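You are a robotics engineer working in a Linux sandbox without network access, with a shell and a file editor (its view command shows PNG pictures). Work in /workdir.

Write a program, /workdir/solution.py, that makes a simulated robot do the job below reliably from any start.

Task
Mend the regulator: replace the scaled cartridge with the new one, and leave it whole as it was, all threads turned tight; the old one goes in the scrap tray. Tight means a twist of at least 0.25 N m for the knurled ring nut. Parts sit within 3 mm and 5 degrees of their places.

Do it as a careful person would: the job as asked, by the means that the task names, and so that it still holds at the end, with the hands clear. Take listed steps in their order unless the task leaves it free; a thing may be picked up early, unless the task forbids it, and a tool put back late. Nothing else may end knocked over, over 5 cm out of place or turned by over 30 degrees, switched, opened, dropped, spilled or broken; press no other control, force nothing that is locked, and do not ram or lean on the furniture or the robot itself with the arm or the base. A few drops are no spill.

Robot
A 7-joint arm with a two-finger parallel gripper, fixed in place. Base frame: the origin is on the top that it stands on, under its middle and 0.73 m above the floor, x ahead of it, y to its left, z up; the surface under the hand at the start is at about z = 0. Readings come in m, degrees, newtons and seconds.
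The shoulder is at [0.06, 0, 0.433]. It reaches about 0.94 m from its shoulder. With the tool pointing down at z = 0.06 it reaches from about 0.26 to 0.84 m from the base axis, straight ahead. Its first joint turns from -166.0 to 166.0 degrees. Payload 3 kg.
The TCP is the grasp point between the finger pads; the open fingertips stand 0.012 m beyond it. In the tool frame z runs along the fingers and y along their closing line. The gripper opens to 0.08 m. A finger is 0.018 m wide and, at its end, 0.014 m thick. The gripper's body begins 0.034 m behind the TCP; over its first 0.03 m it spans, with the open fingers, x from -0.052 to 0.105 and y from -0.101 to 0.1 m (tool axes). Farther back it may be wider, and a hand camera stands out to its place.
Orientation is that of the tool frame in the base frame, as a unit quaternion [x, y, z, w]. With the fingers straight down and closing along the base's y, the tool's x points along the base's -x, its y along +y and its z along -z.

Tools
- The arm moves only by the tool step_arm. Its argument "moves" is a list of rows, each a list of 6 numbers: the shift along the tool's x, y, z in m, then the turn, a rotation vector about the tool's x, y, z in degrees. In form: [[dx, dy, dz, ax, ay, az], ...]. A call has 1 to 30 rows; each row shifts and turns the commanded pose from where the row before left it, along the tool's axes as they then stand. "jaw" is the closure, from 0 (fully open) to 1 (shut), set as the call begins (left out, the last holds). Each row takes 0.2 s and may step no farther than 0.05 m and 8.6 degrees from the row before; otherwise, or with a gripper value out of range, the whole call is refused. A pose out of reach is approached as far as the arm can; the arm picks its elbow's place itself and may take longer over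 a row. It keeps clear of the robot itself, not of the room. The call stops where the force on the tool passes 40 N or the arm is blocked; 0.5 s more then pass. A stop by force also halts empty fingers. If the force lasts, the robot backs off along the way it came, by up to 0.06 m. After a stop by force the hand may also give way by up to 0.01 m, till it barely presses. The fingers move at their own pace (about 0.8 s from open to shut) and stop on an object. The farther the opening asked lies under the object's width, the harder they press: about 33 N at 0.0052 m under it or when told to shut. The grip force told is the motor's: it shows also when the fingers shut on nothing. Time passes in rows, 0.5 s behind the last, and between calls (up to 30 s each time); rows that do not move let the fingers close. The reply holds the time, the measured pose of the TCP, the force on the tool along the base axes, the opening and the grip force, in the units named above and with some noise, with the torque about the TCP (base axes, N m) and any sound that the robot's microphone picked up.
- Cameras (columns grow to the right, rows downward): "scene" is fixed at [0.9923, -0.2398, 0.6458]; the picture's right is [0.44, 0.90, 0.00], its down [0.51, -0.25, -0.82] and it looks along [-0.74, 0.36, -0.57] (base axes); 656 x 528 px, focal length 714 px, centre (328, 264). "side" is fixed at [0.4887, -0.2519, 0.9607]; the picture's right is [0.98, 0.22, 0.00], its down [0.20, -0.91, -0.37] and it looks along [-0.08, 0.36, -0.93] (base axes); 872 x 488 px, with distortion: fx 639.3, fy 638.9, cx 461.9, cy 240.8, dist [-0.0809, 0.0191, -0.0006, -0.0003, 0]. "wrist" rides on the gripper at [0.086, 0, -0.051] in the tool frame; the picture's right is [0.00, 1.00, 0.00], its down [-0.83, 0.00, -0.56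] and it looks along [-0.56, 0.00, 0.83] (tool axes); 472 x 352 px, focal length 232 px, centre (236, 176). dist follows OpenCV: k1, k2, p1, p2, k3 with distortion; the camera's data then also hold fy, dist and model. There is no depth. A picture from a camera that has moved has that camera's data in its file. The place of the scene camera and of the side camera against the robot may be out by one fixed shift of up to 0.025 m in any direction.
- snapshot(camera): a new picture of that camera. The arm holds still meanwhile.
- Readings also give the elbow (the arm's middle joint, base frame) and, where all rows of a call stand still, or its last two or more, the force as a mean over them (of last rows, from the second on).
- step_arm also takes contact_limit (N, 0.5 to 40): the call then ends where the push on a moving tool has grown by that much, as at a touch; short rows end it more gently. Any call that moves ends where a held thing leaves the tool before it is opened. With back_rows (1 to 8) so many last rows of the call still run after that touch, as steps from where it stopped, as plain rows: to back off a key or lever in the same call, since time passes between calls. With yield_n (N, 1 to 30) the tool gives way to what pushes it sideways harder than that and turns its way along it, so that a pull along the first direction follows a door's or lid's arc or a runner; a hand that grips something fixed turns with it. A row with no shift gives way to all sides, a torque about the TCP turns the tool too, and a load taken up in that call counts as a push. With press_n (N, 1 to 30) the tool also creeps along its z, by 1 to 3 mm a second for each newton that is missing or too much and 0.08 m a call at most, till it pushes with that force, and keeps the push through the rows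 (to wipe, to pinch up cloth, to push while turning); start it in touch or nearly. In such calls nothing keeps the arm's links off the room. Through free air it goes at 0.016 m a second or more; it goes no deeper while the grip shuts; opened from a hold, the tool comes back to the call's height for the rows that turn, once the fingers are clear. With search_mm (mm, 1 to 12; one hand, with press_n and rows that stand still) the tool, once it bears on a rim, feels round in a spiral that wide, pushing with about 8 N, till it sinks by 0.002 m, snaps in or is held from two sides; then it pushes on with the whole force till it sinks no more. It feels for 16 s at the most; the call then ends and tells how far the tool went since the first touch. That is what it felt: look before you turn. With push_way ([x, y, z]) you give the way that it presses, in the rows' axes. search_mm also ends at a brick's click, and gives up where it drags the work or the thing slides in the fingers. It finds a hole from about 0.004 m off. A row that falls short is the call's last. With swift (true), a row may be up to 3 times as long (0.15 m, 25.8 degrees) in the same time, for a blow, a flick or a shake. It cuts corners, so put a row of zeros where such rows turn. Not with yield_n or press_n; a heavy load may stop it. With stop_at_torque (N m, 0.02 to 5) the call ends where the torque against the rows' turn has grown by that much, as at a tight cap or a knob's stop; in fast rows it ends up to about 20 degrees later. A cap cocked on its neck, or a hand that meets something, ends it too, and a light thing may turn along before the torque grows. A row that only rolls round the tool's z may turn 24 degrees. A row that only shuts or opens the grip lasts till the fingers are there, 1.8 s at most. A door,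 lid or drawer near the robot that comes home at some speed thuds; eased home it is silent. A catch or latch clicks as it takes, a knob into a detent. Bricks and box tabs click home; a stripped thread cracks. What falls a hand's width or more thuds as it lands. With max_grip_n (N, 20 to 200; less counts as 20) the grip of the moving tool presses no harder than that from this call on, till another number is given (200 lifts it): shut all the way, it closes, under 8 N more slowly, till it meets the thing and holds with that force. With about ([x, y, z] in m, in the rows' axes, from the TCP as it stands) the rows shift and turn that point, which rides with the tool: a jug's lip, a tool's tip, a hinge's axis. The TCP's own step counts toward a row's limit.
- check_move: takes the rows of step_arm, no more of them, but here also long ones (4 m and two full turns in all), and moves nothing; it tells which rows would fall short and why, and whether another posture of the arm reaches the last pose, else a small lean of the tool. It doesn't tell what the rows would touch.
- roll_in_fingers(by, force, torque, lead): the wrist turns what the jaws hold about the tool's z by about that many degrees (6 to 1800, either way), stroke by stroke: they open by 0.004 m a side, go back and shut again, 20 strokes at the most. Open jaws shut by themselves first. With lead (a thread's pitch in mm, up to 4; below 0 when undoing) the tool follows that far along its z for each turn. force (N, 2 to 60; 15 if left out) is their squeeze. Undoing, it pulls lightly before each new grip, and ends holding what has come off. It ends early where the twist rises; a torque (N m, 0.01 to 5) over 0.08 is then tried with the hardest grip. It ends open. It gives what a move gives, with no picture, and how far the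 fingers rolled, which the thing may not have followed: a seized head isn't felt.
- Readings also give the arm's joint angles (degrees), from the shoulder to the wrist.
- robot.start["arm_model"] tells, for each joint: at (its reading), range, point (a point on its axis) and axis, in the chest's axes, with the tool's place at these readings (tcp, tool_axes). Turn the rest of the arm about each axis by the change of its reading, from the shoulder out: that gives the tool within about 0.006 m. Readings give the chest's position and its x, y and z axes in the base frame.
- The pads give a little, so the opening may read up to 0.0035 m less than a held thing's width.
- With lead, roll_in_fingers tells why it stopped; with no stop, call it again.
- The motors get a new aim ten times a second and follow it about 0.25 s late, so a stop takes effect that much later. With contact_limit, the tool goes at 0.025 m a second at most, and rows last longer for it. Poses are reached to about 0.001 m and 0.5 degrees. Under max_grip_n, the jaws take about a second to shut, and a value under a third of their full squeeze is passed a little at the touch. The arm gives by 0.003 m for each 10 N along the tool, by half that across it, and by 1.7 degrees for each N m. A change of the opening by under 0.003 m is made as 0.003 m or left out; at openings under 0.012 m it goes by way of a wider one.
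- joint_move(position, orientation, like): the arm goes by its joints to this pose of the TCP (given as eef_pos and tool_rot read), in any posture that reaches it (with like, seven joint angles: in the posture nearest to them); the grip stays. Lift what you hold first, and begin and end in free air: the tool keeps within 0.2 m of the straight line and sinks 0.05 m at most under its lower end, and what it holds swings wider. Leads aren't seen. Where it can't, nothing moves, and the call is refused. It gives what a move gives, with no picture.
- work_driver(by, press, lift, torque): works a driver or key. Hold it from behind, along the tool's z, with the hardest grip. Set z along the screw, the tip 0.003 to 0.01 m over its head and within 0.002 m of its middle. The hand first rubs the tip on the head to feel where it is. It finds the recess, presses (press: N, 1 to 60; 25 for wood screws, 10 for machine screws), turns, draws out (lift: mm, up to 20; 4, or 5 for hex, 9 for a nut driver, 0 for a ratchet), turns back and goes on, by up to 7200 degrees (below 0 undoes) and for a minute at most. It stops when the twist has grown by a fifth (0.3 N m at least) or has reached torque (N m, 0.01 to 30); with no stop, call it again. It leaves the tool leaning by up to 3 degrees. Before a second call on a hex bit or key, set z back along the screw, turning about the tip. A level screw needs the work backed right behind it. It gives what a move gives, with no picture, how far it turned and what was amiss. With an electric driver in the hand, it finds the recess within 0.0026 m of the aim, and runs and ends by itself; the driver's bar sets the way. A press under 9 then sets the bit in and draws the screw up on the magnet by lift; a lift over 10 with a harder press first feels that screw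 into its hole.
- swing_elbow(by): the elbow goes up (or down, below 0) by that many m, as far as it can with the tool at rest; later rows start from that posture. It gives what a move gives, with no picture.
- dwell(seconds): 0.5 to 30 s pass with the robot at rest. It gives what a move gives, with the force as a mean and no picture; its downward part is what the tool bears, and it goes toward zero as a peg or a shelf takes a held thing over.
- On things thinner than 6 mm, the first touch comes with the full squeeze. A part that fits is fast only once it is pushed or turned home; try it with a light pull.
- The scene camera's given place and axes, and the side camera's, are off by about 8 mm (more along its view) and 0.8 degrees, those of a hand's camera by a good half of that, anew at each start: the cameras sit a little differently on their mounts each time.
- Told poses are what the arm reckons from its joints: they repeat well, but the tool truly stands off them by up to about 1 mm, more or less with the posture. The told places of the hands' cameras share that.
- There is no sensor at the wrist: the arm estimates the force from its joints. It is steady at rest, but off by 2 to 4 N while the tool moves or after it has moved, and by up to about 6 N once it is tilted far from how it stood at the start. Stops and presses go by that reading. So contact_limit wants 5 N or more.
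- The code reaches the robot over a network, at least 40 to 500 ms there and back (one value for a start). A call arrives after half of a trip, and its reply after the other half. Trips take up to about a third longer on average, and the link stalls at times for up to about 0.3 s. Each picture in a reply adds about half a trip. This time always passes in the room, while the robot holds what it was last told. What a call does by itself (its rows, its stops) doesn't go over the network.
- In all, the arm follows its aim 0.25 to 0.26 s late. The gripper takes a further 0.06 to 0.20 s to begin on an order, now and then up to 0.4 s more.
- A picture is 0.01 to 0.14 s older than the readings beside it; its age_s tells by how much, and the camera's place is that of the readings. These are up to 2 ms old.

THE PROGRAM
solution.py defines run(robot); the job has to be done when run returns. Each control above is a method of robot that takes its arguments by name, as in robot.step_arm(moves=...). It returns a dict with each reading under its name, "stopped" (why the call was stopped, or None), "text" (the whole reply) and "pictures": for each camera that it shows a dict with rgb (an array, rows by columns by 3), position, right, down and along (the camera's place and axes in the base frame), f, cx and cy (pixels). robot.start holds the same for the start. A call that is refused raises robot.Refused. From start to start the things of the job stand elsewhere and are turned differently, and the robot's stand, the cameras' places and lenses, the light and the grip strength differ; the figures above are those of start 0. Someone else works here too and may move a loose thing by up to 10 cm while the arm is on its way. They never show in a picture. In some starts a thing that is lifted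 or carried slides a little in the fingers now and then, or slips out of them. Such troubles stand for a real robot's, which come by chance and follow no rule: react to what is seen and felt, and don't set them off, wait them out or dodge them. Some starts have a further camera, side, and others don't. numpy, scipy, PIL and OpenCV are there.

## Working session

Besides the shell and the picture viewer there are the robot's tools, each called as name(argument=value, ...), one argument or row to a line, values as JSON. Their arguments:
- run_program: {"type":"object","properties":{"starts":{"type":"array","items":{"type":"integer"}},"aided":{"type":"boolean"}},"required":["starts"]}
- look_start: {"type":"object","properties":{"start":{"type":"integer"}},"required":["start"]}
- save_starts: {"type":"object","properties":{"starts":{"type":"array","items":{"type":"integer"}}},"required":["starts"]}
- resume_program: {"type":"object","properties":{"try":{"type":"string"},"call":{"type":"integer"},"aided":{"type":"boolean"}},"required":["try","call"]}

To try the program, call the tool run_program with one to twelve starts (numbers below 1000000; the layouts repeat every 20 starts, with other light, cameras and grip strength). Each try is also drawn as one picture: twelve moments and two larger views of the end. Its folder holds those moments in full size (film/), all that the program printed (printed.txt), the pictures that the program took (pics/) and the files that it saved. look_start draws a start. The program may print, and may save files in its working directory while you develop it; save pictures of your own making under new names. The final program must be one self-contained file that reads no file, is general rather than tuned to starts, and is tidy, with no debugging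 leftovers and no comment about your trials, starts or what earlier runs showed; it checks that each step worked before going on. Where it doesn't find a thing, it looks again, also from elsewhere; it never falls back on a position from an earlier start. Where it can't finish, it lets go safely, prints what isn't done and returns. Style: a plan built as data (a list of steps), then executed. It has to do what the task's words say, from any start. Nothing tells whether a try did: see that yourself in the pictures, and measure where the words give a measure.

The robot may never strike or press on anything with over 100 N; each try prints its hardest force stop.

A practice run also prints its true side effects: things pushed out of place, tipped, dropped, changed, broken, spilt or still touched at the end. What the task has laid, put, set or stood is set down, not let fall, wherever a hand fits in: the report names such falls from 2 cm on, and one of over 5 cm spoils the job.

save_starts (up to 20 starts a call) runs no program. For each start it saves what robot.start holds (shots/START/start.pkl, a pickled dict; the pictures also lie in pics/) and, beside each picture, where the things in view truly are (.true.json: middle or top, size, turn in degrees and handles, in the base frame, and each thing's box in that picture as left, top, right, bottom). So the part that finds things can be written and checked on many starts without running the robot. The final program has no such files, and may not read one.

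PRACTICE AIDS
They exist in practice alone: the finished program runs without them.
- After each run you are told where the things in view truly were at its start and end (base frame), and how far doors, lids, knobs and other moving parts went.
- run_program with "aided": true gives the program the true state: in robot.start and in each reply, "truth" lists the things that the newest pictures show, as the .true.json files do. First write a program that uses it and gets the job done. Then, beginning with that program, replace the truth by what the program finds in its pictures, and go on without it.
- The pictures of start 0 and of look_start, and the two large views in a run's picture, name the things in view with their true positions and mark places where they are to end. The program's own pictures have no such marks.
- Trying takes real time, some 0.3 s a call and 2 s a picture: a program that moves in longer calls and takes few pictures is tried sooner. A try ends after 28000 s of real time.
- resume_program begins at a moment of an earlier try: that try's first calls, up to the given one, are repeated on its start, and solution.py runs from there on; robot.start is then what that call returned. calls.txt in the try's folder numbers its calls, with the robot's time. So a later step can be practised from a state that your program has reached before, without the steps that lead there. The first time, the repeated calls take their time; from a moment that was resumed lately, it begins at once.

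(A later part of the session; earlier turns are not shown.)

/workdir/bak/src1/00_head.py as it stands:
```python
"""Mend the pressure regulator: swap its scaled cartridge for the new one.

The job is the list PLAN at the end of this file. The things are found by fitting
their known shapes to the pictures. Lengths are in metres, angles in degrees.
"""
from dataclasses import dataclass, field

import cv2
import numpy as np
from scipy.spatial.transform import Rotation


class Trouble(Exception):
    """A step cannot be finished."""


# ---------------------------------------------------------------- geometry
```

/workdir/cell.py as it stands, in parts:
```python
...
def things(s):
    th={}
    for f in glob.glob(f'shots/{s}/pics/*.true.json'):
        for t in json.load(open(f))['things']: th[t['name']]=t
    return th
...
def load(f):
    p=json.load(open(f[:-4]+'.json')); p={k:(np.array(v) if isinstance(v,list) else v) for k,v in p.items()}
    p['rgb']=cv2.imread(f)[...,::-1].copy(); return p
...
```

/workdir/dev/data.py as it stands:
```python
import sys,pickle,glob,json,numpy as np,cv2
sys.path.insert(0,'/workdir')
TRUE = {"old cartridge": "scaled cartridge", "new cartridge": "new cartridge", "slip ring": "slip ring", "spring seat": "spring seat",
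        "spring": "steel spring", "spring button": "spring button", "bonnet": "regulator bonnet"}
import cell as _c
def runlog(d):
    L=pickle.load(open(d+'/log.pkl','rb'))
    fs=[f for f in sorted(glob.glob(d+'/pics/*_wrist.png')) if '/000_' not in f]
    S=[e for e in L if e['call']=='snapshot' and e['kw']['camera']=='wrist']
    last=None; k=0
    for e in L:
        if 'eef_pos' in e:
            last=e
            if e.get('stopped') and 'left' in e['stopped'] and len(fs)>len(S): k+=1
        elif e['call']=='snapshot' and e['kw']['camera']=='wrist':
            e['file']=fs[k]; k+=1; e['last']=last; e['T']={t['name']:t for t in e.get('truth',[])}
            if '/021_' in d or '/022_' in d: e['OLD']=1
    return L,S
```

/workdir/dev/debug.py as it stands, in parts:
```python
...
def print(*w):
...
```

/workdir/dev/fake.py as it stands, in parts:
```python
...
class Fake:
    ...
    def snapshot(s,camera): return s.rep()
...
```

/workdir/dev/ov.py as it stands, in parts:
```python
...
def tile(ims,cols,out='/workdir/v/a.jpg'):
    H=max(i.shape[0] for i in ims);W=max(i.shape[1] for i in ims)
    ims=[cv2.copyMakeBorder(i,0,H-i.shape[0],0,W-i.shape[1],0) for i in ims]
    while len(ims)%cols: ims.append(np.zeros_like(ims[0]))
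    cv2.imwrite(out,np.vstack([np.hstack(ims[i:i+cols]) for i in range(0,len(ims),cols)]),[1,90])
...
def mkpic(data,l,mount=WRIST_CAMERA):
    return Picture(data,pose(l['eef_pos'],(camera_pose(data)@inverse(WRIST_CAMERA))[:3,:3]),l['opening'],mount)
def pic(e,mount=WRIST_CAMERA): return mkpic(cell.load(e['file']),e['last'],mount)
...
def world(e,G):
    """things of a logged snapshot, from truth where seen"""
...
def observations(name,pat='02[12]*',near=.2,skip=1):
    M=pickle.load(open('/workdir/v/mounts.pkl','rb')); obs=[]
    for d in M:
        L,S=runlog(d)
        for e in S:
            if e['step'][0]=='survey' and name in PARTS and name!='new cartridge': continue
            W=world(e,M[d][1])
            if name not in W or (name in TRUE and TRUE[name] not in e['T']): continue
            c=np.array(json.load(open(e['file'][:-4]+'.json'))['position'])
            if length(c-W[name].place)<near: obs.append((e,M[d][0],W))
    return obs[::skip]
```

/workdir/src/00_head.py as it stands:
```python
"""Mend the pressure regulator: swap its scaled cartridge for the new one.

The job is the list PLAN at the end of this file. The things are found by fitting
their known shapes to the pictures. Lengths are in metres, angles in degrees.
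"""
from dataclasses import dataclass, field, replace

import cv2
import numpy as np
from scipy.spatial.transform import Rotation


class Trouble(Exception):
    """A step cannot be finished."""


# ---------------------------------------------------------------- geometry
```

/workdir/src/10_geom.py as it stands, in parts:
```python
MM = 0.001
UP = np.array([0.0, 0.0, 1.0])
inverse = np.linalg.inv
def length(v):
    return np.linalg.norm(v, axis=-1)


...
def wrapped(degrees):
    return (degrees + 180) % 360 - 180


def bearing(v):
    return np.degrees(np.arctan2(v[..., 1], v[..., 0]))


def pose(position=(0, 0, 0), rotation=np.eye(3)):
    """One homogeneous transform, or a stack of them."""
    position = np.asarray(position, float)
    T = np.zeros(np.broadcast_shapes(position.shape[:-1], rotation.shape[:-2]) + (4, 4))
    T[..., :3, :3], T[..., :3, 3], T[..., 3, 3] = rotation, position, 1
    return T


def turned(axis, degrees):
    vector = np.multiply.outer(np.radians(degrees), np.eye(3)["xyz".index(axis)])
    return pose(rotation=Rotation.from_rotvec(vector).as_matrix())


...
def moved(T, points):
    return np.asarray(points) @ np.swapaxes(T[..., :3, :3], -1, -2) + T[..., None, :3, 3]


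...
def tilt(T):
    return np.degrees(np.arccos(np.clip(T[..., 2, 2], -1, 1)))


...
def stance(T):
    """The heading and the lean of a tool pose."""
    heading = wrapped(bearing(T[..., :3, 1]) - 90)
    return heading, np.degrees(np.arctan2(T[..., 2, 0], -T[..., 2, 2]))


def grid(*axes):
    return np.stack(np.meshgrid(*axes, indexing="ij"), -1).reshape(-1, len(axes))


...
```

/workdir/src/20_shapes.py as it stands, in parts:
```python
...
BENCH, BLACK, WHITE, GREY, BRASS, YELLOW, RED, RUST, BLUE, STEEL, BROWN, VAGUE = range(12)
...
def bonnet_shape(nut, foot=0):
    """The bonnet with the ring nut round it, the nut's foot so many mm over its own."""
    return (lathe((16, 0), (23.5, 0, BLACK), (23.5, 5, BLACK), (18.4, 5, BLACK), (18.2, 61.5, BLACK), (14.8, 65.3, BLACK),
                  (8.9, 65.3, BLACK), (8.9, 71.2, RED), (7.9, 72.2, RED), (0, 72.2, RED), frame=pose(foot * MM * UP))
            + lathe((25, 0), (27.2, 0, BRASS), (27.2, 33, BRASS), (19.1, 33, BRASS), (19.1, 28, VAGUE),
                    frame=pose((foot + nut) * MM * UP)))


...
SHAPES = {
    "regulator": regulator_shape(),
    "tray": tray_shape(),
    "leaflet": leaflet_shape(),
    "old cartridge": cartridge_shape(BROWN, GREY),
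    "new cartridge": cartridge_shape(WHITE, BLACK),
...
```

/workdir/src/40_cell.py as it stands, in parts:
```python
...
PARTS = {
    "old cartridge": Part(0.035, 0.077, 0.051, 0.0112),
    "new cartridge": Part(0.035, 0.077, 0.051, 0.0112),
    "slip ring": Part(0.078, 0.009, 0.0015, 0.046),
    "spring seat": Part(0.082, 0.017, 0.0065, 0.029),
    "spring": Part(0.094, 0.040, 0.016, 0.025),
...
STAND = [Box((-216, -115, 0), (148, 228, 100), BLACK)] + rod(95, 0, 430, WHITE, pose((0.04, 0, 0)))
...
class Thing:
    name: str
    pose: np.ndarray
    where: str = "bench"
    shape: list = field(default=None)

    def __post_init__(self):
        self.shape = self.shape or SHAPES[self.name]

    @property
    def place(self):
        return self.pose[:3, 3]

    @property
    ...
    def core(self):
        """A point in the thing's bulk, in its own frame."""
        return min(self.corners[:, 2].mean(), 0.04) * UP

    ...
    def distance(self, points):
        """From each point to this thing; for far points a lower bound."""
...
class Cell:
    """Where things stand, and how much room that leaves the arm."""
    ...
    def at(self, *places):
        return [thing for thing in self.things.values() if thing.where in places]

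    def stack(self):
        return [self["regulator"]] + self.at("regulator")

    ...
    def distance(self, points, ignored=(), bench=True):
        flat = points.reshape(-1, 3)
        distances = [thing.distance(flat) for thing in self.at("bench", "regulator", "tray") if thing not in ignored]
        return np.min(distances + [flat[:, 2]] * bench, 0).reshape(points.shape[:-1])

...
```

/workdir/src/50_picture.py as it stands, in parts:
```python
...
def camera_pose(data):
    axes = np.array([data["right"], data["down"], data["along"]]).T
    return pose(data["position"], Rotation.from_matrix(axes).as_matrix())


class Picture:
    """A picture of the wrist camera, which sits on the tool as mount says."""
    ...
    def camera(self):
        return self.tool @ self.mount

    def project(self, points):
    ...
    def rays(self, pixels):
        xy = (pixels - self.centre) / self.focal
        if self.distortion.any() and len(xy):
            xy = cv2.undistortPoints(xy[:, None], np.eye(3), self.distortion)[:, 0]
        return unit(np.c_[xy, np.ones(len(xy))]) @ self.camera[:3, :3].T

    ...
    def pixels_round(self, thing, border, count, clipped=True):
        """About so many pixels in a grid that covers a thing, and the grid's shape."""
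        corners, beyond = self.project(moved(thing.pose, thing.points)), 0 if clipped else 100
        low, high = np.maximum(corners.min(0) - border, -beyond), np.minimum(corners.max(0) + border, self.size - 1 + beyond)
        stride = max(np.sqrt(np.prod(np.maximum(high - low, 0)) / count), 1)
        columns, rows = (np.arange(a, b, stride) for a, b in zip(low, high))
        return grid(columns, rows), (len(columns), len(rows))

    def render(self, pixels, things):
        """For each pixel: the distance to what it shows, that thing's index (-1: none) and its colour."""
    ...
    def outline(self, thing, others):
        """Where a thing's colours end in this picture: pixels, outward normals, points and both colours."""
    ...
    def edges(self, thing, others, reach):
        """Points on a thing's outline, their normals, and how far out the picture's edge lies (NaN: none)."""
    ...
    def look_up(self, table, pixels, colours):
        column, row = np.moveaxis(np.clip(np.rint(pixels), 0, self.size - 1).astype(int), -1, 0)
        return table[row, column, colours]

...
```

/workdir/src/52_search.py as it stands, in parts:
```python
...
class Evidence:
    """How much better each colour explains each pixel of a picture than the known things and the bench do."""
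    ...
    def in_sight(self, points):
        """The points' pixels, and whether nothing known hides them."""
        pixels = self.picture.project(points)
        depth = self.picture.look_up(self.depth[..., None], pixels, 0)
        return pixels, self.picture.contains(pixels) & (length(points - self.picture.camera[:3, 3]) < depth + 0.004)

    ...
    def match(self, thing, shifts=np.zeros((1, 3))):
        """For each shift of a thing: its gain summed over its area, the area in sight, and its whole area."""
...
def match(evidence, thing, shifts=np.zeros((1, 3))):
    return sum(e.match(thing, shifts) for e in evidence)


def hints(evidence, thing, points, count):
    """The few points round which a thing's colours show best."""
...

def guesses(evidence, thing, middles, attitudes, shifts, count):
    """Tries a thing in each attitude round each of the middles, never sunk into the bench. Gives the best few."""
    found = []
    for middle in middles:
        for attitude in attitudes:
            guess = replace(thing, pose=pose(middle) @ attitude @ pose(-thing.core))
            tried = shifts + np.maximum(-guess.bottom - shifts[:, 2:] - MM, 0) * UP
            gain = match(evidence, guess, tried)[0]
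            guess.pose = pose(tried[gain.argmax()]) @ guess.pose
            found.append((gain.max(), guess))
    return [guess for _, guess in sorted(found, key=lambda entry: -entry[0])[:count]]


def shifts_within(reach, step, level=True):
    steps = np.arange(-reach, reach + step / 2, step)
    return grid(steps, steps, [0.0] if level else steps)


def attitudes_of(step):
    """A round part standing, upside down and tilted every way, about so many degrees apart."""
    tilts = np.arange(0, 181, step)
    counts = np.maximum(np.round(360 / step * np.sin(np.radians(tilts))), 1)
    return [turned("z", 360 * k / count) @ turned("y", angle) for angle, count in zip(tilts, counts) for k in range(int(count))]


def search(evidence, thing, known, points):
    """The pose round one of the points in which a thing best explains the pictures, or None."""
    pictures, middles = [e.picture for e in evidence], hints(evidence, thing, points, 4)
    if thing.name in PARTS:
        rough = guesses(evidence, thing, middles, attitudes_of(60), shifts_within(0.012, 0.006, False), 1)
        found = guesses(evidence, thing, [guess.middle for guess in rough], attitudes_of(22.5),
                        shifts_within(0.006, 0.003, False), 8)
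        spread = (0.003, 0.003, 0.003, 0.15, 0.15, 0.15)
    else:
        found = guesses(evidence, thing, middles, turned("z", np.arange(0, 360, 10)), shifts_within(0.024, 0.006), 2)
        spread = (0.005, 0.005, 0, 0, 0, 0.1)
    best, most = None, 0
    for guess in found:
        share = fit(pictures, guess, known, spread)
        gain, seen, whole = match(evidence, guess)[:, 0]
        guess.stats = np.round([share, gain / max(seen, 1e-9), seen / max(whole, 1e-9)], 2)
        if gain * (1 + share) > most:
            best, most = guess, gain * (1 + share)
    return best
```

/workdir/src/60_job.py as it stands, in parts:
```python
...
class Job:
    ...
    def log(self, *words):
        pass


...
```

```bash
cd /workdir && python3 - <<'E'
s=open('src/52_search.py').read()
i=s.index('def search(')
s=s[:i]+'''def search(evidence, thing, known, points):
    """The pose round one of the points in which a thing best explains the pictures, or None."""
    if thing.name in PARTS:
        rounds = ((attitudes_of(60), shifts_within(0.012, 0.006, False), 1),
                  (attitudes_of(22.5), shifts_within(0.006, 0.003, False), 8))
        spread = (0.003, 0.003, 0.003, 0.15, 0.15, 0.15)
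    else:
        rounds = ((turned("z", np.arange(0, 360, 20)), shifts_within(0.05, 0.01), 3),
                  (turned("z", np.arange(0, 360, 10)), shifts_within(0.012, 0.004), 4))
        spread = (0.005, 0.005, 0.002, 0, 0, 0.1)
    middles = hints(evidence, thing, points, 5)
    for attitudes, shifts, count in rounds:
        found = guesses(evidence, thing, middles, attitudes, shifts, count)
        middles = [guess.middle for guess in found]
    best, most = None, 0
    for guess in found:
        share = fit([e.picture for e in evidence], guess, known, spread)
        gain, seen, whole = match(evidence, guess)[:, 0]
        guess.stats = np.round([share, gain / max(seen, 1e-9), seen / max(whole, 1e-9)], 2)
        if gain * share > most:
            best, most = guess, gain * share
    return best
'''
open('src/52_search.py','w').write(s)
E
cat > /tmp/t4.py <<'E'
exec(open('/workdir/dev/ov.py').read())
import time
ims=[]
for s in range(int(sys.argv[1]),20,2):
    d=pickle.load(open(f'/workdir/shots/{s}/start.pkl','rb')); T=cell.things(s); b=T['regulator bonnet']; t0=time.time()
    p=mkpic(d['pictures']['wrist'],d); known=[Thing('stand',pose(),shape=STAND)]
    ev=[Evidence(p,known,lambda x:length(x)<1.0)]; t1=time.time()
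    th=Thing('regulator',pose(),shape=SHAPES['regulator']+bonnet_shape(-23,87))
    pts=grid(np.arange(-.4,.8,.01),np.arange(-.8,.8,.01),[.04]); pts=pts[(length(pts)>.22)&(length(pts)<.8)]
    g=search(ev,th,known,pts)
    print(s,'%.1f'%(time.time()-t1),*( (g.stats,((g.place-np.array(b['centre'])*(1,1,0))*1e3).round(),round(wrapped(bearing(g.pose[:3,0])-b['yaw']))) if g else ()),p.project(np.array([b['centre']]))[0].round())
E
export OMP_NUM_THREADS=1; python3 /tmp/t4.py 0 > /tmp/a & python3 /tmp/t4.py 1 > /tmp/b; wait; sort -n /tmp/a /tmp/b
```

```text
0 2.5 [0.9  1.74 1.  ] [ 9. -1. -1.] 0 [ 90. 142.]
1 2.4 [0.91 1.52 1.  ] [ 1. -3.  0.] 0 [198. 129.]
2 2.5 [0.83 1.62 1.  ] [-4.  9.  5.] 0 [151. 149.]
3 2.5 [0.96 1.82 1.  ] [6. 2. 1.] 1 [248. 107.]
4 2.4 [0.92 1.67 0.8 ] [ 0. -5. -2.] 0 [ 2. 51.]
5 2.0 [0.93 1.88 0.21] [-6.  1.  1.] 0 [126. -40.]
6 2.3 [0.88 2.03 0.61] [-2. -0. -0.] 0 [296.  29.]
7 2.4 [0.9  1.96 1.  ] [ 3. -2.  1.] 0 [300. 146.]
8 2.4 [0.96 2.02 1.  ] [-0. -4.  6.] 0 [258. 122.]
9 2.3 [0.97 1.77 1.  ] [2. 0. 0.] 0 [211. 135.]
10 2.2 [0.11 1.11 0.85] [ 477. -320.   -0.] -145 [250. 229.]
11 2.4 [0.83 1.84 1.  ] [ 3. -3. -1.] 0 [334. 140.]
12 2.6 [0.96 1.76 1.  ] [-5.  0.  1.] 0 [180.  72.]
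13 2.5 [0.85 1.56 0.82] [-1. -2.  4.] 0 [102.  88.]
14 2.6 [ 321. -346.]
15 2.4 [0.95 1.95 0.33] [-0. -1.  1.] 0 [352. -41.]
16 2.5 [0.92 1.69 1.  ] [-2. -6.  2.] 0 [133.  52.]
17 2.1 [0.98 1.68 0.13] [4. 2. 0.] 0 [182. -48.]
18 2.4 [0.89 1.92 0.98] [ 2. -2.  1.] 0 [382.  82.]
19 2.2 [0.94 1.93 1.  ] [ 2. -0.  2.] 0 [203. 238.]
```

```bash
cd /workdir && python3 - <<'E'
s=open('src/52_search.py').read()
i=s.index('def guesses(')
s=s[:i]+'''def guesses(evidence, thing, attitudes, shifts):
    """Tries a thing in each attitude round its middle, never sunk into the bench. The best comes first."""
    found = []
    for attitude in attitudes:
        guess = replace(thing, pose=pose(thing.middle) @ attitude @ pose(-thing.core))
        tried = shifts + np.maximum(-guess.bottom - shifts[:, 2:] - MM, 0) * UP
        gain = match(evidence, guess, tried)[0]
        guess.pose = pose(tried[gain.argmax()]) @ guess.pose
        found.append((gain.max(), guess))
    return [guess for _, guess in sorted(found, key=lambda entry: -entry[0])]


def shifts_within(reach, step, level=True):
    steps = np.arange(-reach, reach + step / 2, step)
    return grid(steps, steps, [0.0] if level else steps)


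def attitudes_of(step):
    """A round part standing, upside down and tilted every way, about so many degrees apart."""
    tilts = np.arange(0, 181, step)
    counts = np.maximum(np.round(360 / step * np.sin(np.radians(tilts))), 1).astype(int)
    return [turned("z", 360 * k / count) @ turned("y", angle) for angle, count in zip(tilts, counts) for k in range(count)]


def likeness(evidence, guess, share):
    """How well a guess explains the pictures, given the share of its outline that fits; 0 if it does not convince."""
    gain, seen, whole = match(evidence, guess)[:, 0]
    guess.stats = np.round([share, gain / max(seen, 1e-9), seen / max(whole, 1e-9)], 2)
    return gain * (1 + share) if share > 0.5 and gain > 0.3 * seen and seen > 0.3 * whole else 0


def examine(evidence, thing, known, hint):
    """The thing, in the pose near a hint that best explains the pictures, or None."""
    if thing.name in PARTS:
        rounds = ((attitudes_of(60), shifts_within(0.012, 0.006, False)), (attitudes_of(22.5), shifts_within(0.006, 0.003, False)))
        spread, count = (0.003, 0.003, 0.003, 0.15, 0.15, 0.15), 8
    else:
        rounds = ((turned("z", np.arange(0, 360, 20)), shifts_within(0.05, 0.01)),
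                  (turned("z", np.arange(0, 360, 10)), shifts_within(0.012, 0.004)))
        spread, count = (0.005, 0.005, 0.002, 0, 0, 0.1), 3
    found = [replace(thing, pose=pose(hint - thing.core))]
    for attitudes, shifts in rounds:
        found = guesses(evidence, found[0], attitudes, shifts)[:count]
    merits = [likeness(evidence, guess, fit([e.picture for e in evidence], guess, known, spread)) for guess in found]
    return found[np.argmax(merits)] if max(merits) > 0 else None
'''
open('src/52_search.py','w').write(s)
E
cat > src/55_eyes.py <<'E'
# ---------------------------------------------------------------- the eyes

WORK_AREA = np.array([(-0.55, -0.29), (0.55, 0.42)])  # corners of the bench top to be searched, in the regulator's frame


class Eyes:
    """Keeps the cell's things where the pictures show them."""

    def __init__(self, robot, arm, cell):
        self.robot, self.arm, self.cell = robot, arm, cell
        self.bracket = self.mount = inverse(arm.tool) @ camera_pose(robot.start["pictures"]["wrist"])

    def picture(self, reply=None):
        data = (reply or self.robot.snapshot(camera="wrist"))["pictures"]["wrist"]
        tool = pose(self.arm.tool[:3, 3], (camera_pose(data) @ inverse(self.bracket))[:3, :3])
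        picture = Picture(data, tool, self.arm.opening, self.mount)
        picture.hand += [replace(thing, pose=tool @ thing.pose) for thing in self.cell.at("hand")]
        return picture

    def on_bench(self, points):
        if not self.cell["regulator"].known:
            return (length(points) > 0.2) & (length(points) < 0.9)
        local = moved(inverse(self.cell["regulator"].pose), points)[:, :2]
        return ((local > WORK_AREA[0]) & (local < WORK_AREA[1])).all(1)

    def search(self, thing, pictures, near=None):
        """Looks for a thing all over some pictures, or near a point. Tells whether it was found."""
        known = self.cell.besides(thing)
        evidence = [Evidence(picture, known, self.on_bench) for picture in pictures]
        levels = np.arange(0.012, 0.16, 0.015) if thing.name in PARTS else thing.core[2:]
        points = grid(*[np.arange(-0.9, 0.9, 0.008)] * 2, levels)
        points = points[self.on_bench(points) if near is None else length(points - near) < 0.04]
        if thing.name in PARTS:
            points = points[(points[:, 2] < 0.045) | (self.cell.distance(points, [thing], False) < 0.03)]
        for hint in hints(evidence, thing, points, 6 if near is None else 2):
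            good = [e for e in evidence if e.in_sight(hint[None])[1][0]]
            good = sorted(good, key=lambda e: length(e.picture.camera[:3, 3] - hint))[:4]
            found = examine(good, thing, known, hint)
            if found:
                thing.pose, thing.stats = found.pose, found.stats
                return True
        return False

    def calibrate(self, pictures):
        """Fits the regulator and the camera's mount to pictures from several sides."""
        regulator = self.cell["regulator"]
        share = fit(pictures, regulator, [], (0.005, 0.005, 0.002, 0, 0, 0.03), (10, 7, 5, 3, 2, 1.5, 1.5),
                    mount_spread=(0.004, 0.004, 0.005, 0.01, 0.01, 0.01))
        regulator.stats = share
        if share < 0.7:
            raise Trouble("the pictures of the regulator do not agree")
        self.mount = pictures[0].mount

    def locate(self, thing, picture, reach=0.008):
        """Corrects a thing's place over the bench from one picture. Tells whether it is there."""
        known, guess = self.cell.besides(thing), replace(thing)
        evidence = [Evidence(picture, known, self.on_bench)]
        if reach:
            shifts = shifts_within(reach, reach / 4)
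            guess.pose = pose(shifts[match(evidence, guess, shifts)[0].argmax()]) @ guess.pose
        spread = reach / 4 + 0.0007
        there = likeness(evidence, guess, fit([picture], guess, known, (spread, spread, 0, 0, 0, 0))) > 0
        thing.stats = guess.stats
        if there:
            thing.pose = guess.pose
        return there

    def align(self, picture):
        """Shifts the regulator, with all that is in it, to where it shows from the arm's present posture."""
        regulator = self.cell["regulator"]
        guess = replace(regulator)
        if fit([picture], guess, self.cell.besides(regulator), (0.0007, 0.0007, 0, 0, 0, 0), (3, 2, 1.5)) > 0.6:
            shift = pose(guess.place - regulator.place)
            for thing in self.cell.stack():
                thing.pose = shift @ thing.pose

    def review(self, picture):
        """Marks loose things as lost if the bare bench shows where they should be."""
        things = self.cell.besides(None)
        pixels = grid(*(np.arange(0.0, n, 3) for n in picture.size))
        _, owner, colour = picture.render(pixels, things + picture.hand)
        bare = picture.look_up(picture.odds, pixels, BENCH) > picture.look_up(picture.odds, pixels, colour)
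        for index, thing in enumerate(things):
            telling = (owner == index) & (colour != VAGUE) & (colour != WHITE)
            if thing.name not in ("stand", "regulator") and telling.sum() >= 25:
                thing.bare = bare[telling].mean()
                if bare[telling].mean() > 0.6:
                    thing.known = False

    def check_hold(self, thing, picture):
        """Corrects a held part's pose in the tool frame if it has slid in the fingers. Tells whether it has."""
        picture.hand = picture.hand[:1]
        known, guess = self.cell.besides(thing), replace(thing, pose=picture.tool @ thing.pose)
        evidence = [Evidence(picture, known, self.on_bench)]
        shifts = np.outer(np.arange(-0.004, 0.03, 0.001), -UP)
        guess.pose = pose(shifts[match(evidence, guess, shifts)[0].argmax()]) @ guess.pose
        share = fit([picture], guess, known, (0.001, 0, 0.002, 0, 0.03, 0), axes=picture.tool[:3, :3])
        change = inverse(thing.pose) @ inverse(picture.tool) @ guess.pose
        sure = likeness(evidence, guess, share) > 0
        thing.stats, thing.seen = guess.stats, inverse(picture.tool) @ guess.pose
        slid = sure and (length(change[:3, 3]) > 0.002 or tilt(change) > 4)
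        if slid:
            thing.pose = thing.pose @ change
        return slid
E
python3 - <<'E'
s=open('/workdir/src/40_cell.py').read()
s=s.replace('''    shape: list = field(default=None)
''','''    shape: list = None
    known: bool = True
''')
s=s.replace('''    def stack(self):''','''    def besides(self, thing):
        """All other things whose place in the cell is known."""
        return [other for other in self.things.values() if other is not thing and other.known and other.where != "hand"]

    def stack(self):''')
s=s.replace('''for thing in self.at("bench", "regulator", "tray") if thing not in ignored]''','''for thing in self.besides(None) if thing not in ignored]''')
open('/workdir/src/40_cell.py','w').write(s)
s=open('/workdir/src/00_head.py').read()
s=s.replace("dataclass, field, replace","dataclass, replace")
open('/workdir/src/00_head.py','w').write(s)
E
cat >> dev/ov.py <<'E'
def eyes_for(W,mount):
    c=Cell.__new__(Cell); c.things=W; ey=Eyes.__new__(Eyes); ey.cell=c; ey.mount=mount; return ey
E
cat > /tmp/t5.py <<'E'
exec(open('/workdir/dev/ov.py').read())
import time
M=pickle.load(open('/workdir/v/mounts.pkl','rb'))
for d in list(M)[int(sys.argv[1])::2]:
    L,S=runlog(d); W=world(S[7],M[d][1]); P=[pic(e,M[d][0]) for e in S[:7] if e['step'][0]=='survey']; out=[]
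    for n,k in (('leaflet',1),('tray',7),('new cartridge',7)):
        if n not in W: continue
        T=W[n].pose.copy(); W2={m:replace(t,known=m not in ('tray','new cartridge','leaflet')[:3 if k==1 else 2]) for m,t in W.items()}; W2[n].pose=pose(); t0=time.time()
        ok=eyes_for(W2,M[d][0]).search(W2[n],P[:k]); g=W2[n]
        out+=[n[:4],'%.0fs'%(time.time()-t0),*((g.stats,((g.place-T[:3,3])*1e3).round(),round(tilt(g.pose) if n in PARTS else wrapped(bearing(g.pose[:3,0])-bearing(T[:3,0])))) if ok else ('-',))]
    print(d[-7:],*out,flush=True)
E
export OMP_NUM_THREADS=1; python3 /tmp/t5.py 0 > /tmp/a 2>&1 & python3 /tmp/t5.py 1 > /tmp/b 2>&1; wait; cat /tmp/a /tmp/b
```

```text
_start0 leaf 0s [0.98 1.65 0.53] [ 1.  1. -0.] 0 tray 3s [0.85 2.58 0.51] [-4.  1. -2.] 180 new  6s [0.87 1.73 0.82] [-1. -2.  2.] 1
start10 leaf 0s [0.83 1.74 0.47] [ 2. -0.  1.] -1 tray 2s [0.82 2.64 0.49] [-1. -0. -1.] 0 new  6s [0.56 1.04 0.74] [5. 9. 4.] 13
_start3 leaf 0s [0.95 1.09 0.62] [-0.  0.  1.] 0 tray 3s [0.76 2.57 0.82] [ 0.  0. -1.] -180 new  6s [0.89 1.88 0.7 ] [-2. -2.  1.] 0
_start5 leaf 0s [1.   0.67 0.74] [0. 0. 3.] 0 tray 6s [0.7  2.36 0.99] [ 1. -2. -1.] -180 new  7s [0.92 1.76 0.93] [-1.  2.  1.] 1
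_start7 leaf 1s [0.97 1.5  0.7 ] [0. 2. 1.] 0 tray 3s [0.61 2.4  0.84] [-3.  3. -4.] -180 new  7s [0.87 1.7  1.  ] [-0. -2.  1.] 1
_start9 leaf 1s [0.93 1.54 0.6 ] [ 1. -0.  2.] 0 tray 3s [0.64 2.63 0.76] [ 1. -1. -1.] 0 new  8s [0.98 1.48 1.  ] [-0.  1.  1.] 0
_start1 leaf 0s [0.98 0.89 0.66] [1. 2. 0.] 0 tray 3s [0.82 2.63 0.92] [-1.  0. -2.] -180 new  6s [0.95 1.88 0.98] [-0. -1.  0.] 1
_start2 leaf 0s [0.81 0.89 0.37] [-1. -0.  0.] 0 tray 2s [0.79 2.68 0.75] [-2.  3. -4.] 0 new  6s [0.94 1.45 0.83] [-3. -0.  1.] 1
_start4 leaf 0s [0.96 1.95 0.66] [2. 1. 1.] 0 tray 3s [0.84 2.64 0.53] [-0.  2. -0.] 0 new  7s [0.87 1.48 0.69] [-3.  1.  2.] 1
_start6 leaf 1s [0.84 1.37 0.42] [1. 3. 1.] -1 tray 3s [0.79 2.59 0.52] [-1.  1. -1.] 180 new  8s [0.9  1.35 1.  ] [-1. -1.  0.] 1
_start8 leaf 1s [0.98 1.32 0.48] [-0.  1.  0.] 0 tray 3s [0.82 2.63 0.53] [-1. -0. -1.] 0 new  6s [0.97 1.64 0.95] [-2.  2.  1.] 1
```

```bash
cd /workdir && cat > /tmp/t6.py <<'E'
exec(open('/workdir/dev/ov.py').read())
M=pickle.load(open('/workdir/v/mounts.pkl','rb')); R=[]
for d in list(M)[int(sys.argv[1])::2]:
    L,S=runlog(d); first=None
    for e in S:
        if e['step'][0]!='move': continue
        n=e['step'][1]; W=world(e,M[d][1]); 
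        if n not in W or TRUE[n] not in e['T']: continue
        p=pic(e,M[d][0]); ey=eyes_for(W,M[d][0]); th=W[n]; T=th.pose.copy(); r=dict(run=d[-7:],n=n,file=e['file'],where=th.where)
        if th.where=='hand':
            th.pose=inverse(p.tool)@T; H=th.pose.copy(); r['slid']=ey.check_hold(th,p); r['stats']=th.stats
            r['d']=np.r_[(th.seen-H)[:3,3]*1e3,tilt(inverse(H)@th.seen)]; r['seen']=th.seen; r['step']=e['step']
            p.hand+=[replace(th,pose=T)]
        else:
            G=W['regulator'].place.copy()
            if th.where=='regulator': ey.align(p); r['align']=(W['regulator'].place-G)*1e3
            r['ok']=ey.locate(th,p,0.008 if th.where!='regulator' else 0); r['stats']=th.stats; r['d']=np.r_[(th.pose-T)[:3,3]*1e3,0]
        ey.review(p); r['bare']={k:t.bare for k,t in W.items() if hasattr(t,'bare')}
        R.append(r)
pickle.dump(R,open('/tmp/r%s.pkl'%sys.argv[1],'wb'))
E
export OMP_NUM_THREADS=1; time (python3 /tmp/t6.py 0 & python3 /tmp/t6.py 1; wait)
cat > /tmp/t7.py <<'E'
import pickle,numpy as np; np.set_printoptions(suppress=True,linewidth=200)
R=pickle.load(open('/tmp/r0.pkl','rb'))+pickle.load(open('/tmp/r1.pkl','rb'))
for n in dict.fromkeys(r['n'] for r in R):
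    for w in ('hand','regulator','bench','tray'):
        X=[r for r in R if r['n']==n and r['where']==w]
        if not X: continue
        D=np.array([r['d'] for r in X]); S=np.array([r['stats'] for r in X])
        print('%-14s %-9s'%(n,w),len(X),'mean',D.mean(0).round(1),'sd',D.std(0).round(1),'max',np.abs(D).max(0).round(1),'min',S.min(0),'med',np.median(S,0).round(2),'bad',sum(r.get('slid',not r.get('ok')) for r in X))
A=np.array([r['align'] for r in R if 'align' in r]); print('align',A.mean(0).round(2),A.std(0).round(2),np.abs(A).max(0).round(2))
for k in dict.fromkeys(k for r in R for k in r['bare']):
    b=sorted([(round(r['bare'][k],2),r['file'][-27:]) for r in R if k in r['bare']]); print(k,len(b),b[len(b)//2][0],b[-3:])
E
python3 /tmp/t7.py | sed 's/np.float64//g'
```

```text
bonnet         hand      51 mean [-0.8  0.   1.7  1. ] sd [0.8 0.  1.7 0.9] max [3.4 0.  9.3 3.3] min [0.2  0.83 0.87] med [0.65 1.49 0.99] bad 6
bonnet         regulator 17 mean [0.1 0.2 0.  0. ] sd [0.6 0.5 0.  0. ] max [1.2 1.  0.  0. ] min [0.88 1.2  1.  ] med [0.91 1.45 1.  ] bad 0
bonnet         bench     17 mean [0.2 0.2 0.  0. ] sd [0.6 0.6 0.  0. ] max [1.4 1.2 0.  0. ] min [0.71 1.53 1.  ] med [0.86 2.   1.  ] bad 0
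spring button  hand      51 mean [-0.2  0.   0.1  0.3] sd [0.3 0.  1.3 0.3] max [0.8 0.  8.2 1.1] min [ 0.   -2.15  0.97] med [0.91 1.74 1.  ] bad 1
spring button  regulator 17 mean [0.  0.2 0.  0. ] sd [0.6 0.6 0.  0. ] max [1.3 1.5 0.  0. ] min [0.82 0.25 1.  ] med [0.93 2.61 1.  ] bad 1
spring button  bench     17 mean [ 0.2 -0.2  0.   0. ] sd [0.5 0.7 0.  0. ] max [1.2 1.5 0.  0. ] min [0.88 1.67 1.  ] med [0.96 2.19 1.  ] bad 0
spring         hand      50 mean [-0.4 -0.   2.9  0.3] sd [0.9 0.  3.8 0.3] max [ 2.5  0.1 13.7  1.2] min [0.17 0.14 0.87] med [0.58 1.16 1.  ] bad 8
spring         regulator 17 mean [ 0.2 -0.2  0.   0. ] sd [0.5 0.4 0.  0. ] max [0.9 1.1 0.  0. ] min [0.59 1.25 0.96] med [0.75 2.01 1.  ] bad 0
spring         bench     15 mean [ 0.  -0.2  0.   0. ] sd [0.6 0.7 0.  0. ] max [1.3 1.7 0.  0. ] min [0.57 1.38 1.  ] med [0.71 1.79 1.  ] bad 0
spring seat    hand      45 mean [-0.  -0.   3.6  0.5] sd [0.8 0.  6.5 0.5] max [ 4.2  0.1 20.   2.5] min [ 0.   -0.24  0.  ] med [0.72 1.3  0.99] bad 1
spring seat    regulator 15 mean [0.3 0.  0.  0. ] sd [0.6 0.5 0.  0. ] max [1.3 0.9 0.  0. ] min [ 0.48 -0.39  0.75] med [0.64 0.49 0.79] bad 6
spring seat    bench     15 mean [ 0.2 -0.2  0.   0. ] sd [0.4 0.5 0.  0. ] max [0.7 0.9 0.  0. ] min [0.91 1.43 1.  ] med [0.95 2.13 1.  ] bad 0
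slip ring      hand      44 mean [0.2 0.  0.1 0.4] sd [0.7 0.  0.7 0.3] max [1.7 0.  1.8 1.2] min [0.47 0.63 0.78] med [0.88 1.62 1.  ] bad 1
slip ring      regulator 15 mean [ 0.  -0.1  0.   0. ] sd [0.5 0.5 0.  0. ] max [1.  0.8 0.  0. ] min [0.63 1.58 0.84] med [0.87 2.12 0.85] bad 0
slip ring      bench     14 mean [ 0.2 -0.   0.   0. ] sd [0.3 0.5 0.  0. ] max [0.8 1.2 0.  0. ] min [0.89 1.95 1.  ] med [0.92 2.26 1.  ] bad 0
old cartridge  hand      21 mean [-0.5  0.   0.1  0.4] sd [0.7 0.  0.7 0.3] max [2.  0.  1.5 1. ] min [ 0.56 -0.26  0.52] med [0.78 1.26 0.66] bad 1
old cartridge  regulator 7 mean [-0.   0.3  0.   0. ] sd [0.6 0.8 0.  0. ] max [1.1 1.6 0.  0. ] min [0.61 0.99 0.93] med [0.85 1.2  0.95] bad 0
old cartridge  tray      7 mean [-0.   0.3  0.   0. ] sd [0.5 0.6 0.  0. ] max [1.  1.4 0.  0. ] min [0.83 1.47 1.  ] med [0.84 1.9  1.  ] bad 0
new cartridge  hand      21 mean [-0.3  0.  -0.2  0.6] sd [0.7 0.  0.8 0.4] max [1.4 0.  3.1 1.6] min [ 0.42 -1.24  0.69] med [0.74 0.78 0.76] bad 0
new cartridge  regulator 7 mean [ 0.6 -0.1  0.   0. ] sd [0.7 0.7 0.  0. ] max [1.4 1.3 0.  0. ] min [0.68 0.69 0.93] med [0.85 0.95 0.94] bad 0
new cartridge  bench     7 mean [0.3 0.  0.  0. ] sd [0.8 0.5 0.  0. ] max [1.4 0.9 0.  0. ] min [0.8  0.29 1.  ] med [0.87 1.18 1.  ] bad 1
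align [0.11 0.13 0.  ] [0.42 0.36 0.  ] [1.07 1.12 0.  ]
bonnet 299 0.05 [((0.48), '2_start3/pics/136_wrist.png'), ((0.55), '2_start3/pics/131_wrist.png'), ((1.0), '2_start6/pics/103_wrist.png')]
new cartridge 164 0.08 [((0.2), '2_start8/pics/088_wrist.png'), ((0.22), '2_start7/pics/105_wrist.png'), ((0.28), '2_start4/pics/130_wrist.png')]
leaflet 138 0.03 [((0.26), '2_start6/pics/094_wrist.png'), ((0.32), '2_start2/pics/173_wrist.png'), ((0.39), '2_start6/pics/089_wrist.png')]
tray 203 0.01 [((0.15), '2_start2/pics/267_wrist.png'), ((0.15), '2_start7/pics/249_wrist.png'), ((0.16), '2_start2/pics/098_wrist.png')]
slip ring 227 0.03 [((0.15), '2_start2/pics/276_wrist.png'), ((0.16), '2_start3/pics/270_wrist.png'), ((0.18), '2_start9/pics/089_wrist.png')]
spring seat 211 0.04 [((0.52), '2_start7/pics/163_wrist.png'), ((0.73), '1_start0/pics/189_wrist.png'), ((0.74), '1_start0/pics/194_wrist.png')]
spring 195 0.03 [((0.2), '2_start7/pics/086_wrist.png'), ((0.29), '1_start0/pics/086_wrist.png'), ((0.31), '2_start4/pics/164_wrist.png')]
spring button 179 0.01 [((0.09), '2_start3/pics/119_wrist.png'), ((0.12), '2_start3/pics/114_wrist.png'), ((0.13), '2_start3/pics/121_wrist.png')]
old cartridge 155 0.01 [((0.09), '2_start3/pics/155_wrist.png'), ((0.09), '2_start3/pics/165_wrist.png'), ((0.13), '2_start2/pics/183_wrist.png')]
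real	1m11.125s
user	2m1.021s
sys	0m0.888s
```

```bash
cd /workdir && cat > /tmp/t8.py <<'E'
exec(open('/workdir/dev/ov.py').read())
R=pickle.load(open('/tmp/r0.pkl','rb'))+pickle.load(open('/tmp/r1.pkl','rb'))
M=pickle.load(open('/workdir/v/mounts.pkl','rb')); ims=[]
X=[r for r in R if r['where']=='hand' and (length(r['d'][:3])>2.5 or r['stats'][0]<.5 or r['stats'][1]<.3)]
print(len(X),{n:sum(r['n']==n for r in X) for n in PARTS})
X=sorted(X,key=lambda r:r['n']); X=X[::max(1,len(X)//24)][:24]
for r in X:
    d=[d for d in M if d.endswith(r['run'])][0]; e=[e for e in runlog(d)[1] if e['file']==r['file']][0]; W=world(e,M[d][1]); p=pic(e,M[d][0]); th=W[r['n']]; th.pose=p.tool@r['seen']
    px,nr,_,a,b=p.outline(th,[t for t in W.values() if t is not th]); off=p.edges(th,[t for t in W.values() if t is not th],1.5)[2]
    im=cv2.resize(np.clip(p.rgb[150:352,150:322,::-1]*1.4,0,255).astype(np.uint8),None,fx=1.8,fy=1.8,interpolation=cv2.INTER_CUBIC)
    for q,o in zip(px,off): cv2.circle(im,tuple(((q-(150,150)+.5)*1.8).astype(int)),1,(255,255,0) if np.isfinite(o) else (0,0,255),-1)
    cv2.putText(im,str(r['d'].round(0))+str(r['stats'][:2]),(2,12),0,.42,(255,0,255),1); ims.append(im)
tile(ims,6)
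E
python3 /tmp/t8.py
```

```text
82 {'old cartridge': 3, 'new cartridge': 6, 'slip ring': 1, 'spring seat': 18, 'spring': 24, 'spring button': 7, 'bonnet': 23}
```

View /workdir/v/a.jpg

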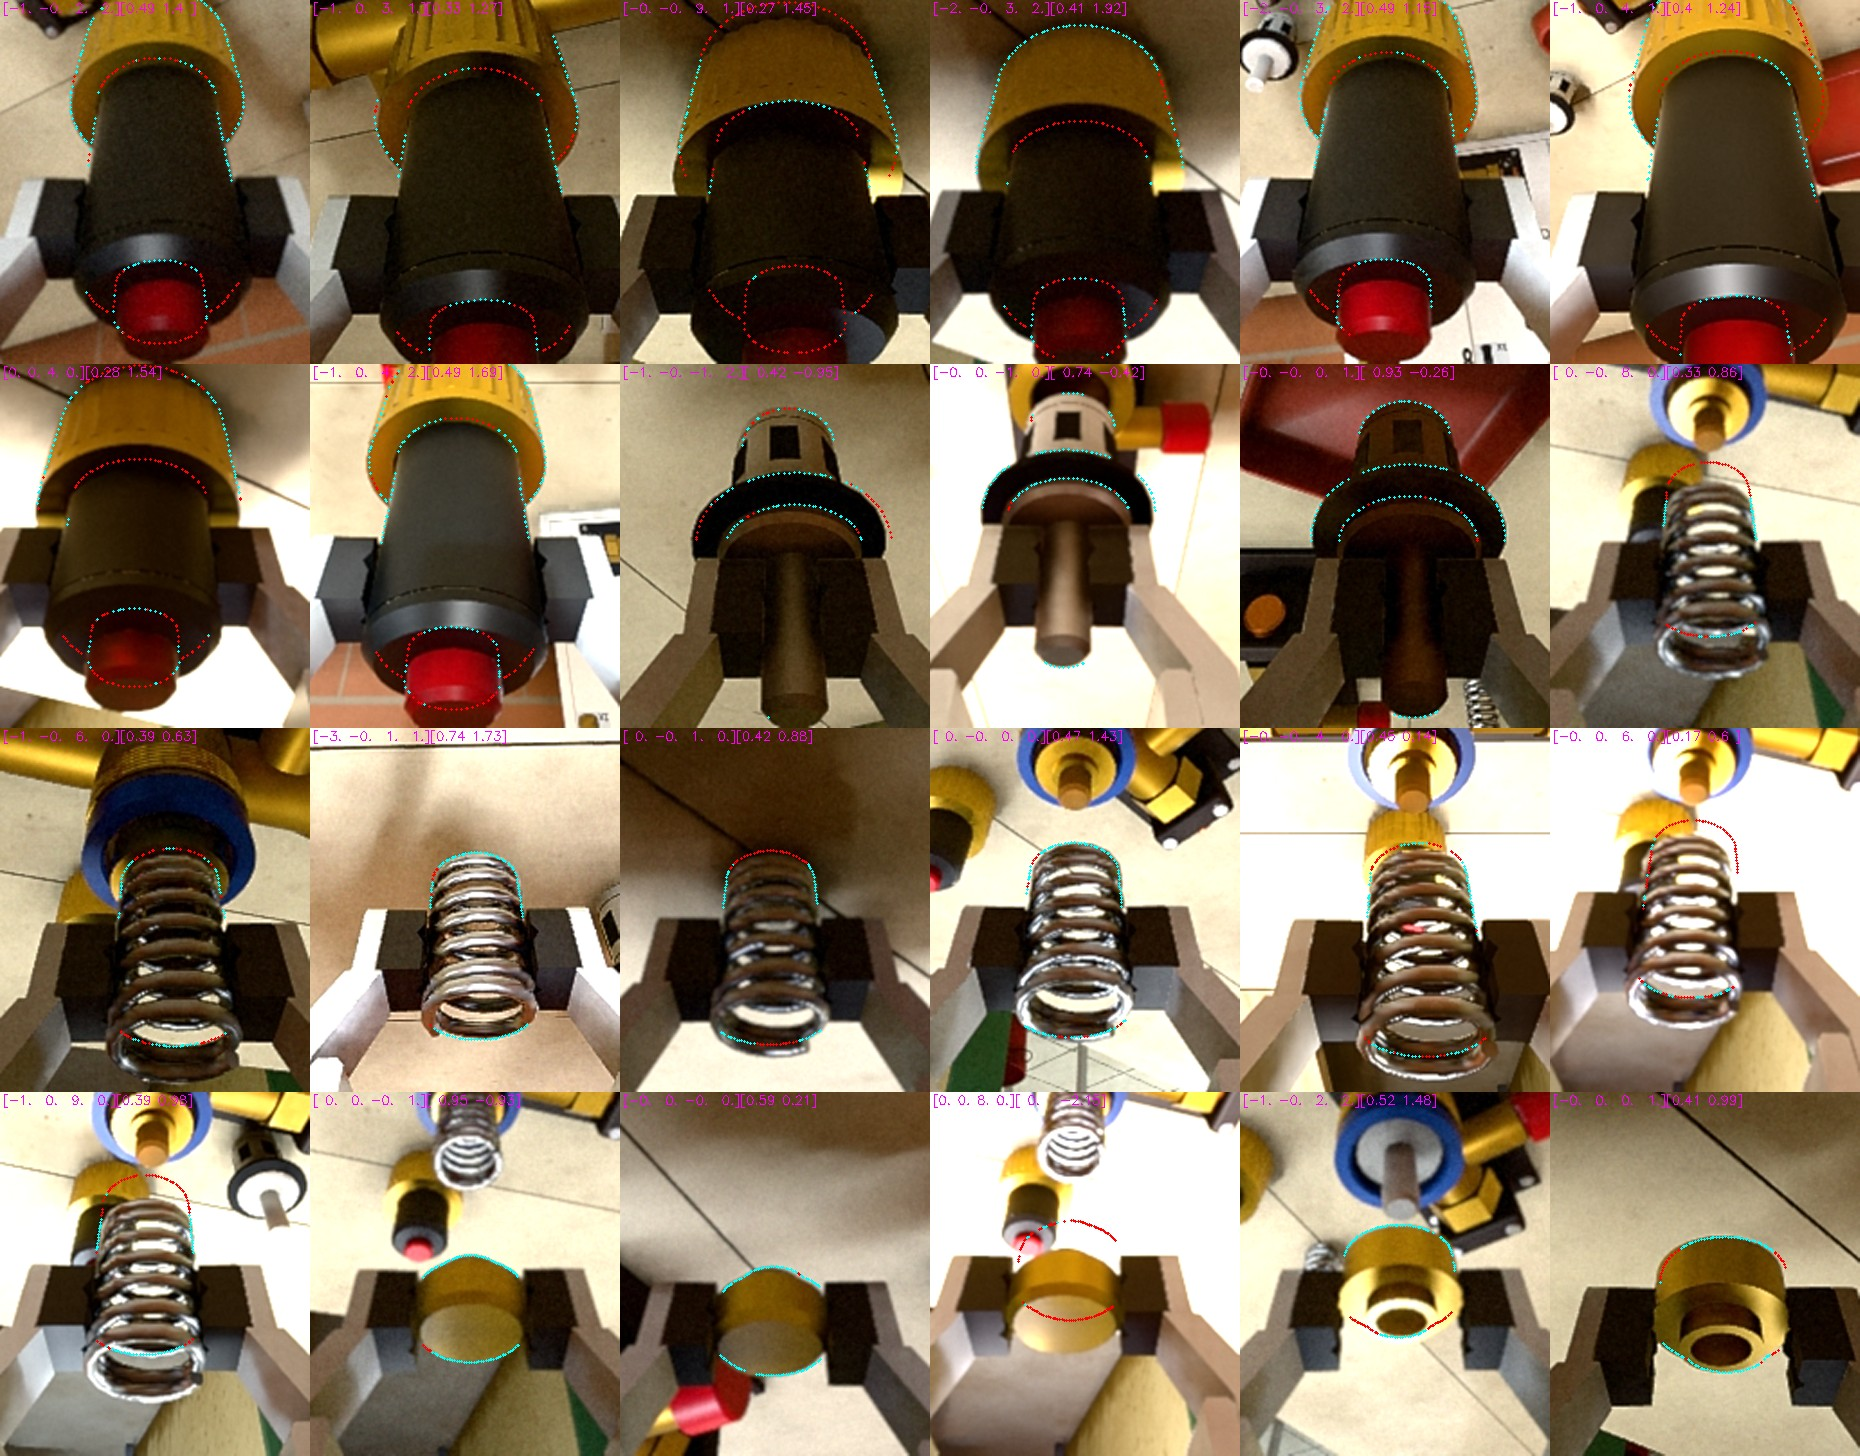

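```bash
cd /workdir && grep -h SLID runs/02[12]*/log.txt; cat > /tmp/t9.py <<'E'
exec(open('/workdir/dev/ov.py').read())
for d in sorted(glob.glob('runs/02[12]*')):
    L,S=runlog(d); ref=None
    for e in S:
        if e['step'][0]!='move': continue
        n=e['step'][1]; l=e['last']; t=e['T'].get(TRUE[n])
        if e['things'][n][1]!='hand' or not t: ref=None if t else ref; continue
        T=pose(l['eef_pos'],Rotation.from_quat(l['tool_rot']).as_matrix()); c=moved(inverse(T),[t['centre']])[0]*1e3
        if ref is None: ref=c
        if length(c-ref)>1.7: print(d[-7:],e['n'],n,(c-ref).round(1),t['tilt'],np.round(stance(T)))
E
python3 /tmp/t9.py
```

```text
   SLID 83 spring button [ 2.3 -0.3  0.6] 1
_start0 156 new cartridge [-0.8 -0.5 22.2] 1 [15.  0.]
_start0 158 new cartridge [-1.1 -0.2 22.3] 1 [4. 0.]
start10 83 spring button [ 1.5 -0.7  0.9] 0 [-15.   0.]
_start6 83 spring button [-2.3 -0.1 -0.1] 1 [-15.  -0.]
_start8 113 spring seat [ 1.3  0.7 -1. ] 0 [-0. -0.]
```

```bash
cd /workdir && python3 - <<'E'
s=open('src/52_search.py').read()
s+='''

def grain(picture):
    """The way that the edges run at each pixel, as a doubled angle in a complex number, whatever their contrast."""
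    image = np.log(cv2.GaussianBlur(picture.rgb, (0, 0), 1.2) + 15)
    rise = sum(way * slope for way, slope in zip((1j, 1), np.gradient(image, axis=(0, 1))))
    return (rise ** 2).sum(2, keepdims=True) / ((np.abs(rise) ** 2).sum(2, keepdims=True) + 0.002)


class Keepsake:
    """How a part looks in the fingers, to tell later whether it has slid."""

    def __init__(self, picture, thing):
        held = replace(thing, pose=picture.tool @ thing.pose)
        pixels, shape = picture.pixels_round(held, 4, 40000)
        pixels = pixels.round()
        depth, owner, colour = (a.reshape(shape) for a in picture.render(pixels, [held] + picture.hand[:1]))
        loose = (owner == 1) | (colour == BRASS) & (thing.name == "bonnet")
        depth = cv2.erode(np.float32(depth), np.ones((7, 7), np.uint8)).ravel()
        own = np.isfinite(depth) & (cv2.dilate(np.uint8(loose), np.ones((9, 9), np.uint8)).ravel() == 0)
        self.points = moved(inverse(picture.tool), picture.camera[:3, 3] + picture.rays(pixels[own]) * depth[own, None])
        self.grain, self.hold = picture.look_up(grain(picture), pixels[own], 0), thing.pose

    def slide(self, picture):
        """The shift, in the tool frame, that brings the part's edges onto those of a later picture."""
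        shifts = np.outer(np.arange(0, 0.03, 0.0005), -picture.tool[2, :3])
        pixels = picture.project(moved(picture.tool, self.points + shifts[:, None]))
        agreement = (picture.look_up(grain(picture), pixels, 0) @ self.grain.conj()).real / np.sum(np.abs(self.grain) ** 2)
        self.stats = agreement
        return shifts[agreement.argmax()] * (agreement.max() > agreement[0] + 0.05)
'''
open('src/52_search.py','w').write(s)
E
cat > /tmp/t9.py <<'E'
exec(open('/workdir/dev/ov.py').read())
M=pickle.load(open('/workdir/v/mounts.pkl','rb')); R={}
for d in M:
    L,S=runlog(d); ref=None
    for e in S:
        if e['step'][0]!='move': continue
        n=e['step'][1]
        if e['things'][n][1]!='hand': ref=None; continue
        p=pic(e,M[d][0])
        if ref is None: ref=Keepsake(p,Thing(n,e['things'][n][0])); continue
        s=ref.slide(p); a=ref.stats; R.setdefault(n,[]).append((a[0],a[0]-a[5:].max()))
        if length(s)>0 or a[0]-a[5:].max()<.1: print(d[-7:],e['n'],n,(s*1e3).round(1),a[0].round(2),a.max().round(2),a[5:].max().round(2))
for n,v in R.items(): print(n,len(v),np.min(v,0).round(2),np.median(v,0).round(2))
E
python3 /tmp/t9.py
```

```text
_start0 156 new cartridge [-0.   0.1 20.5] -0.06 0.53 0.53
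_start0 158 new cartridge [-0.   0.1 20.5] -0.07 0.49 0.49
start10 233 bonnet [-0. -0.  0.] 0.22 0.22 0.19
_start4 113 spring seat [-0.  0.  0.] 0.18 0.22 0.22
_start8 113 spring seat [-0. -0.  0.] 0.25 0.25 0.19
bonnet 34 [0.22 0.03] [0.55 0.35]
spring button 34 [0.35 0.17] [0.63 0.42]
spring 33 [0.46 0.12] [0.66 0.27]
spring seat 29 [ 0.18 -0.04] [0.46 0.28]
slip ring 29 [0.46 0.23] [0.59 0.31]
old cartridge 14 [0.51 0.14] [0.6 0.2]
new cartridge 14 [-0.07 -0.59] [0.79 0.28]
```

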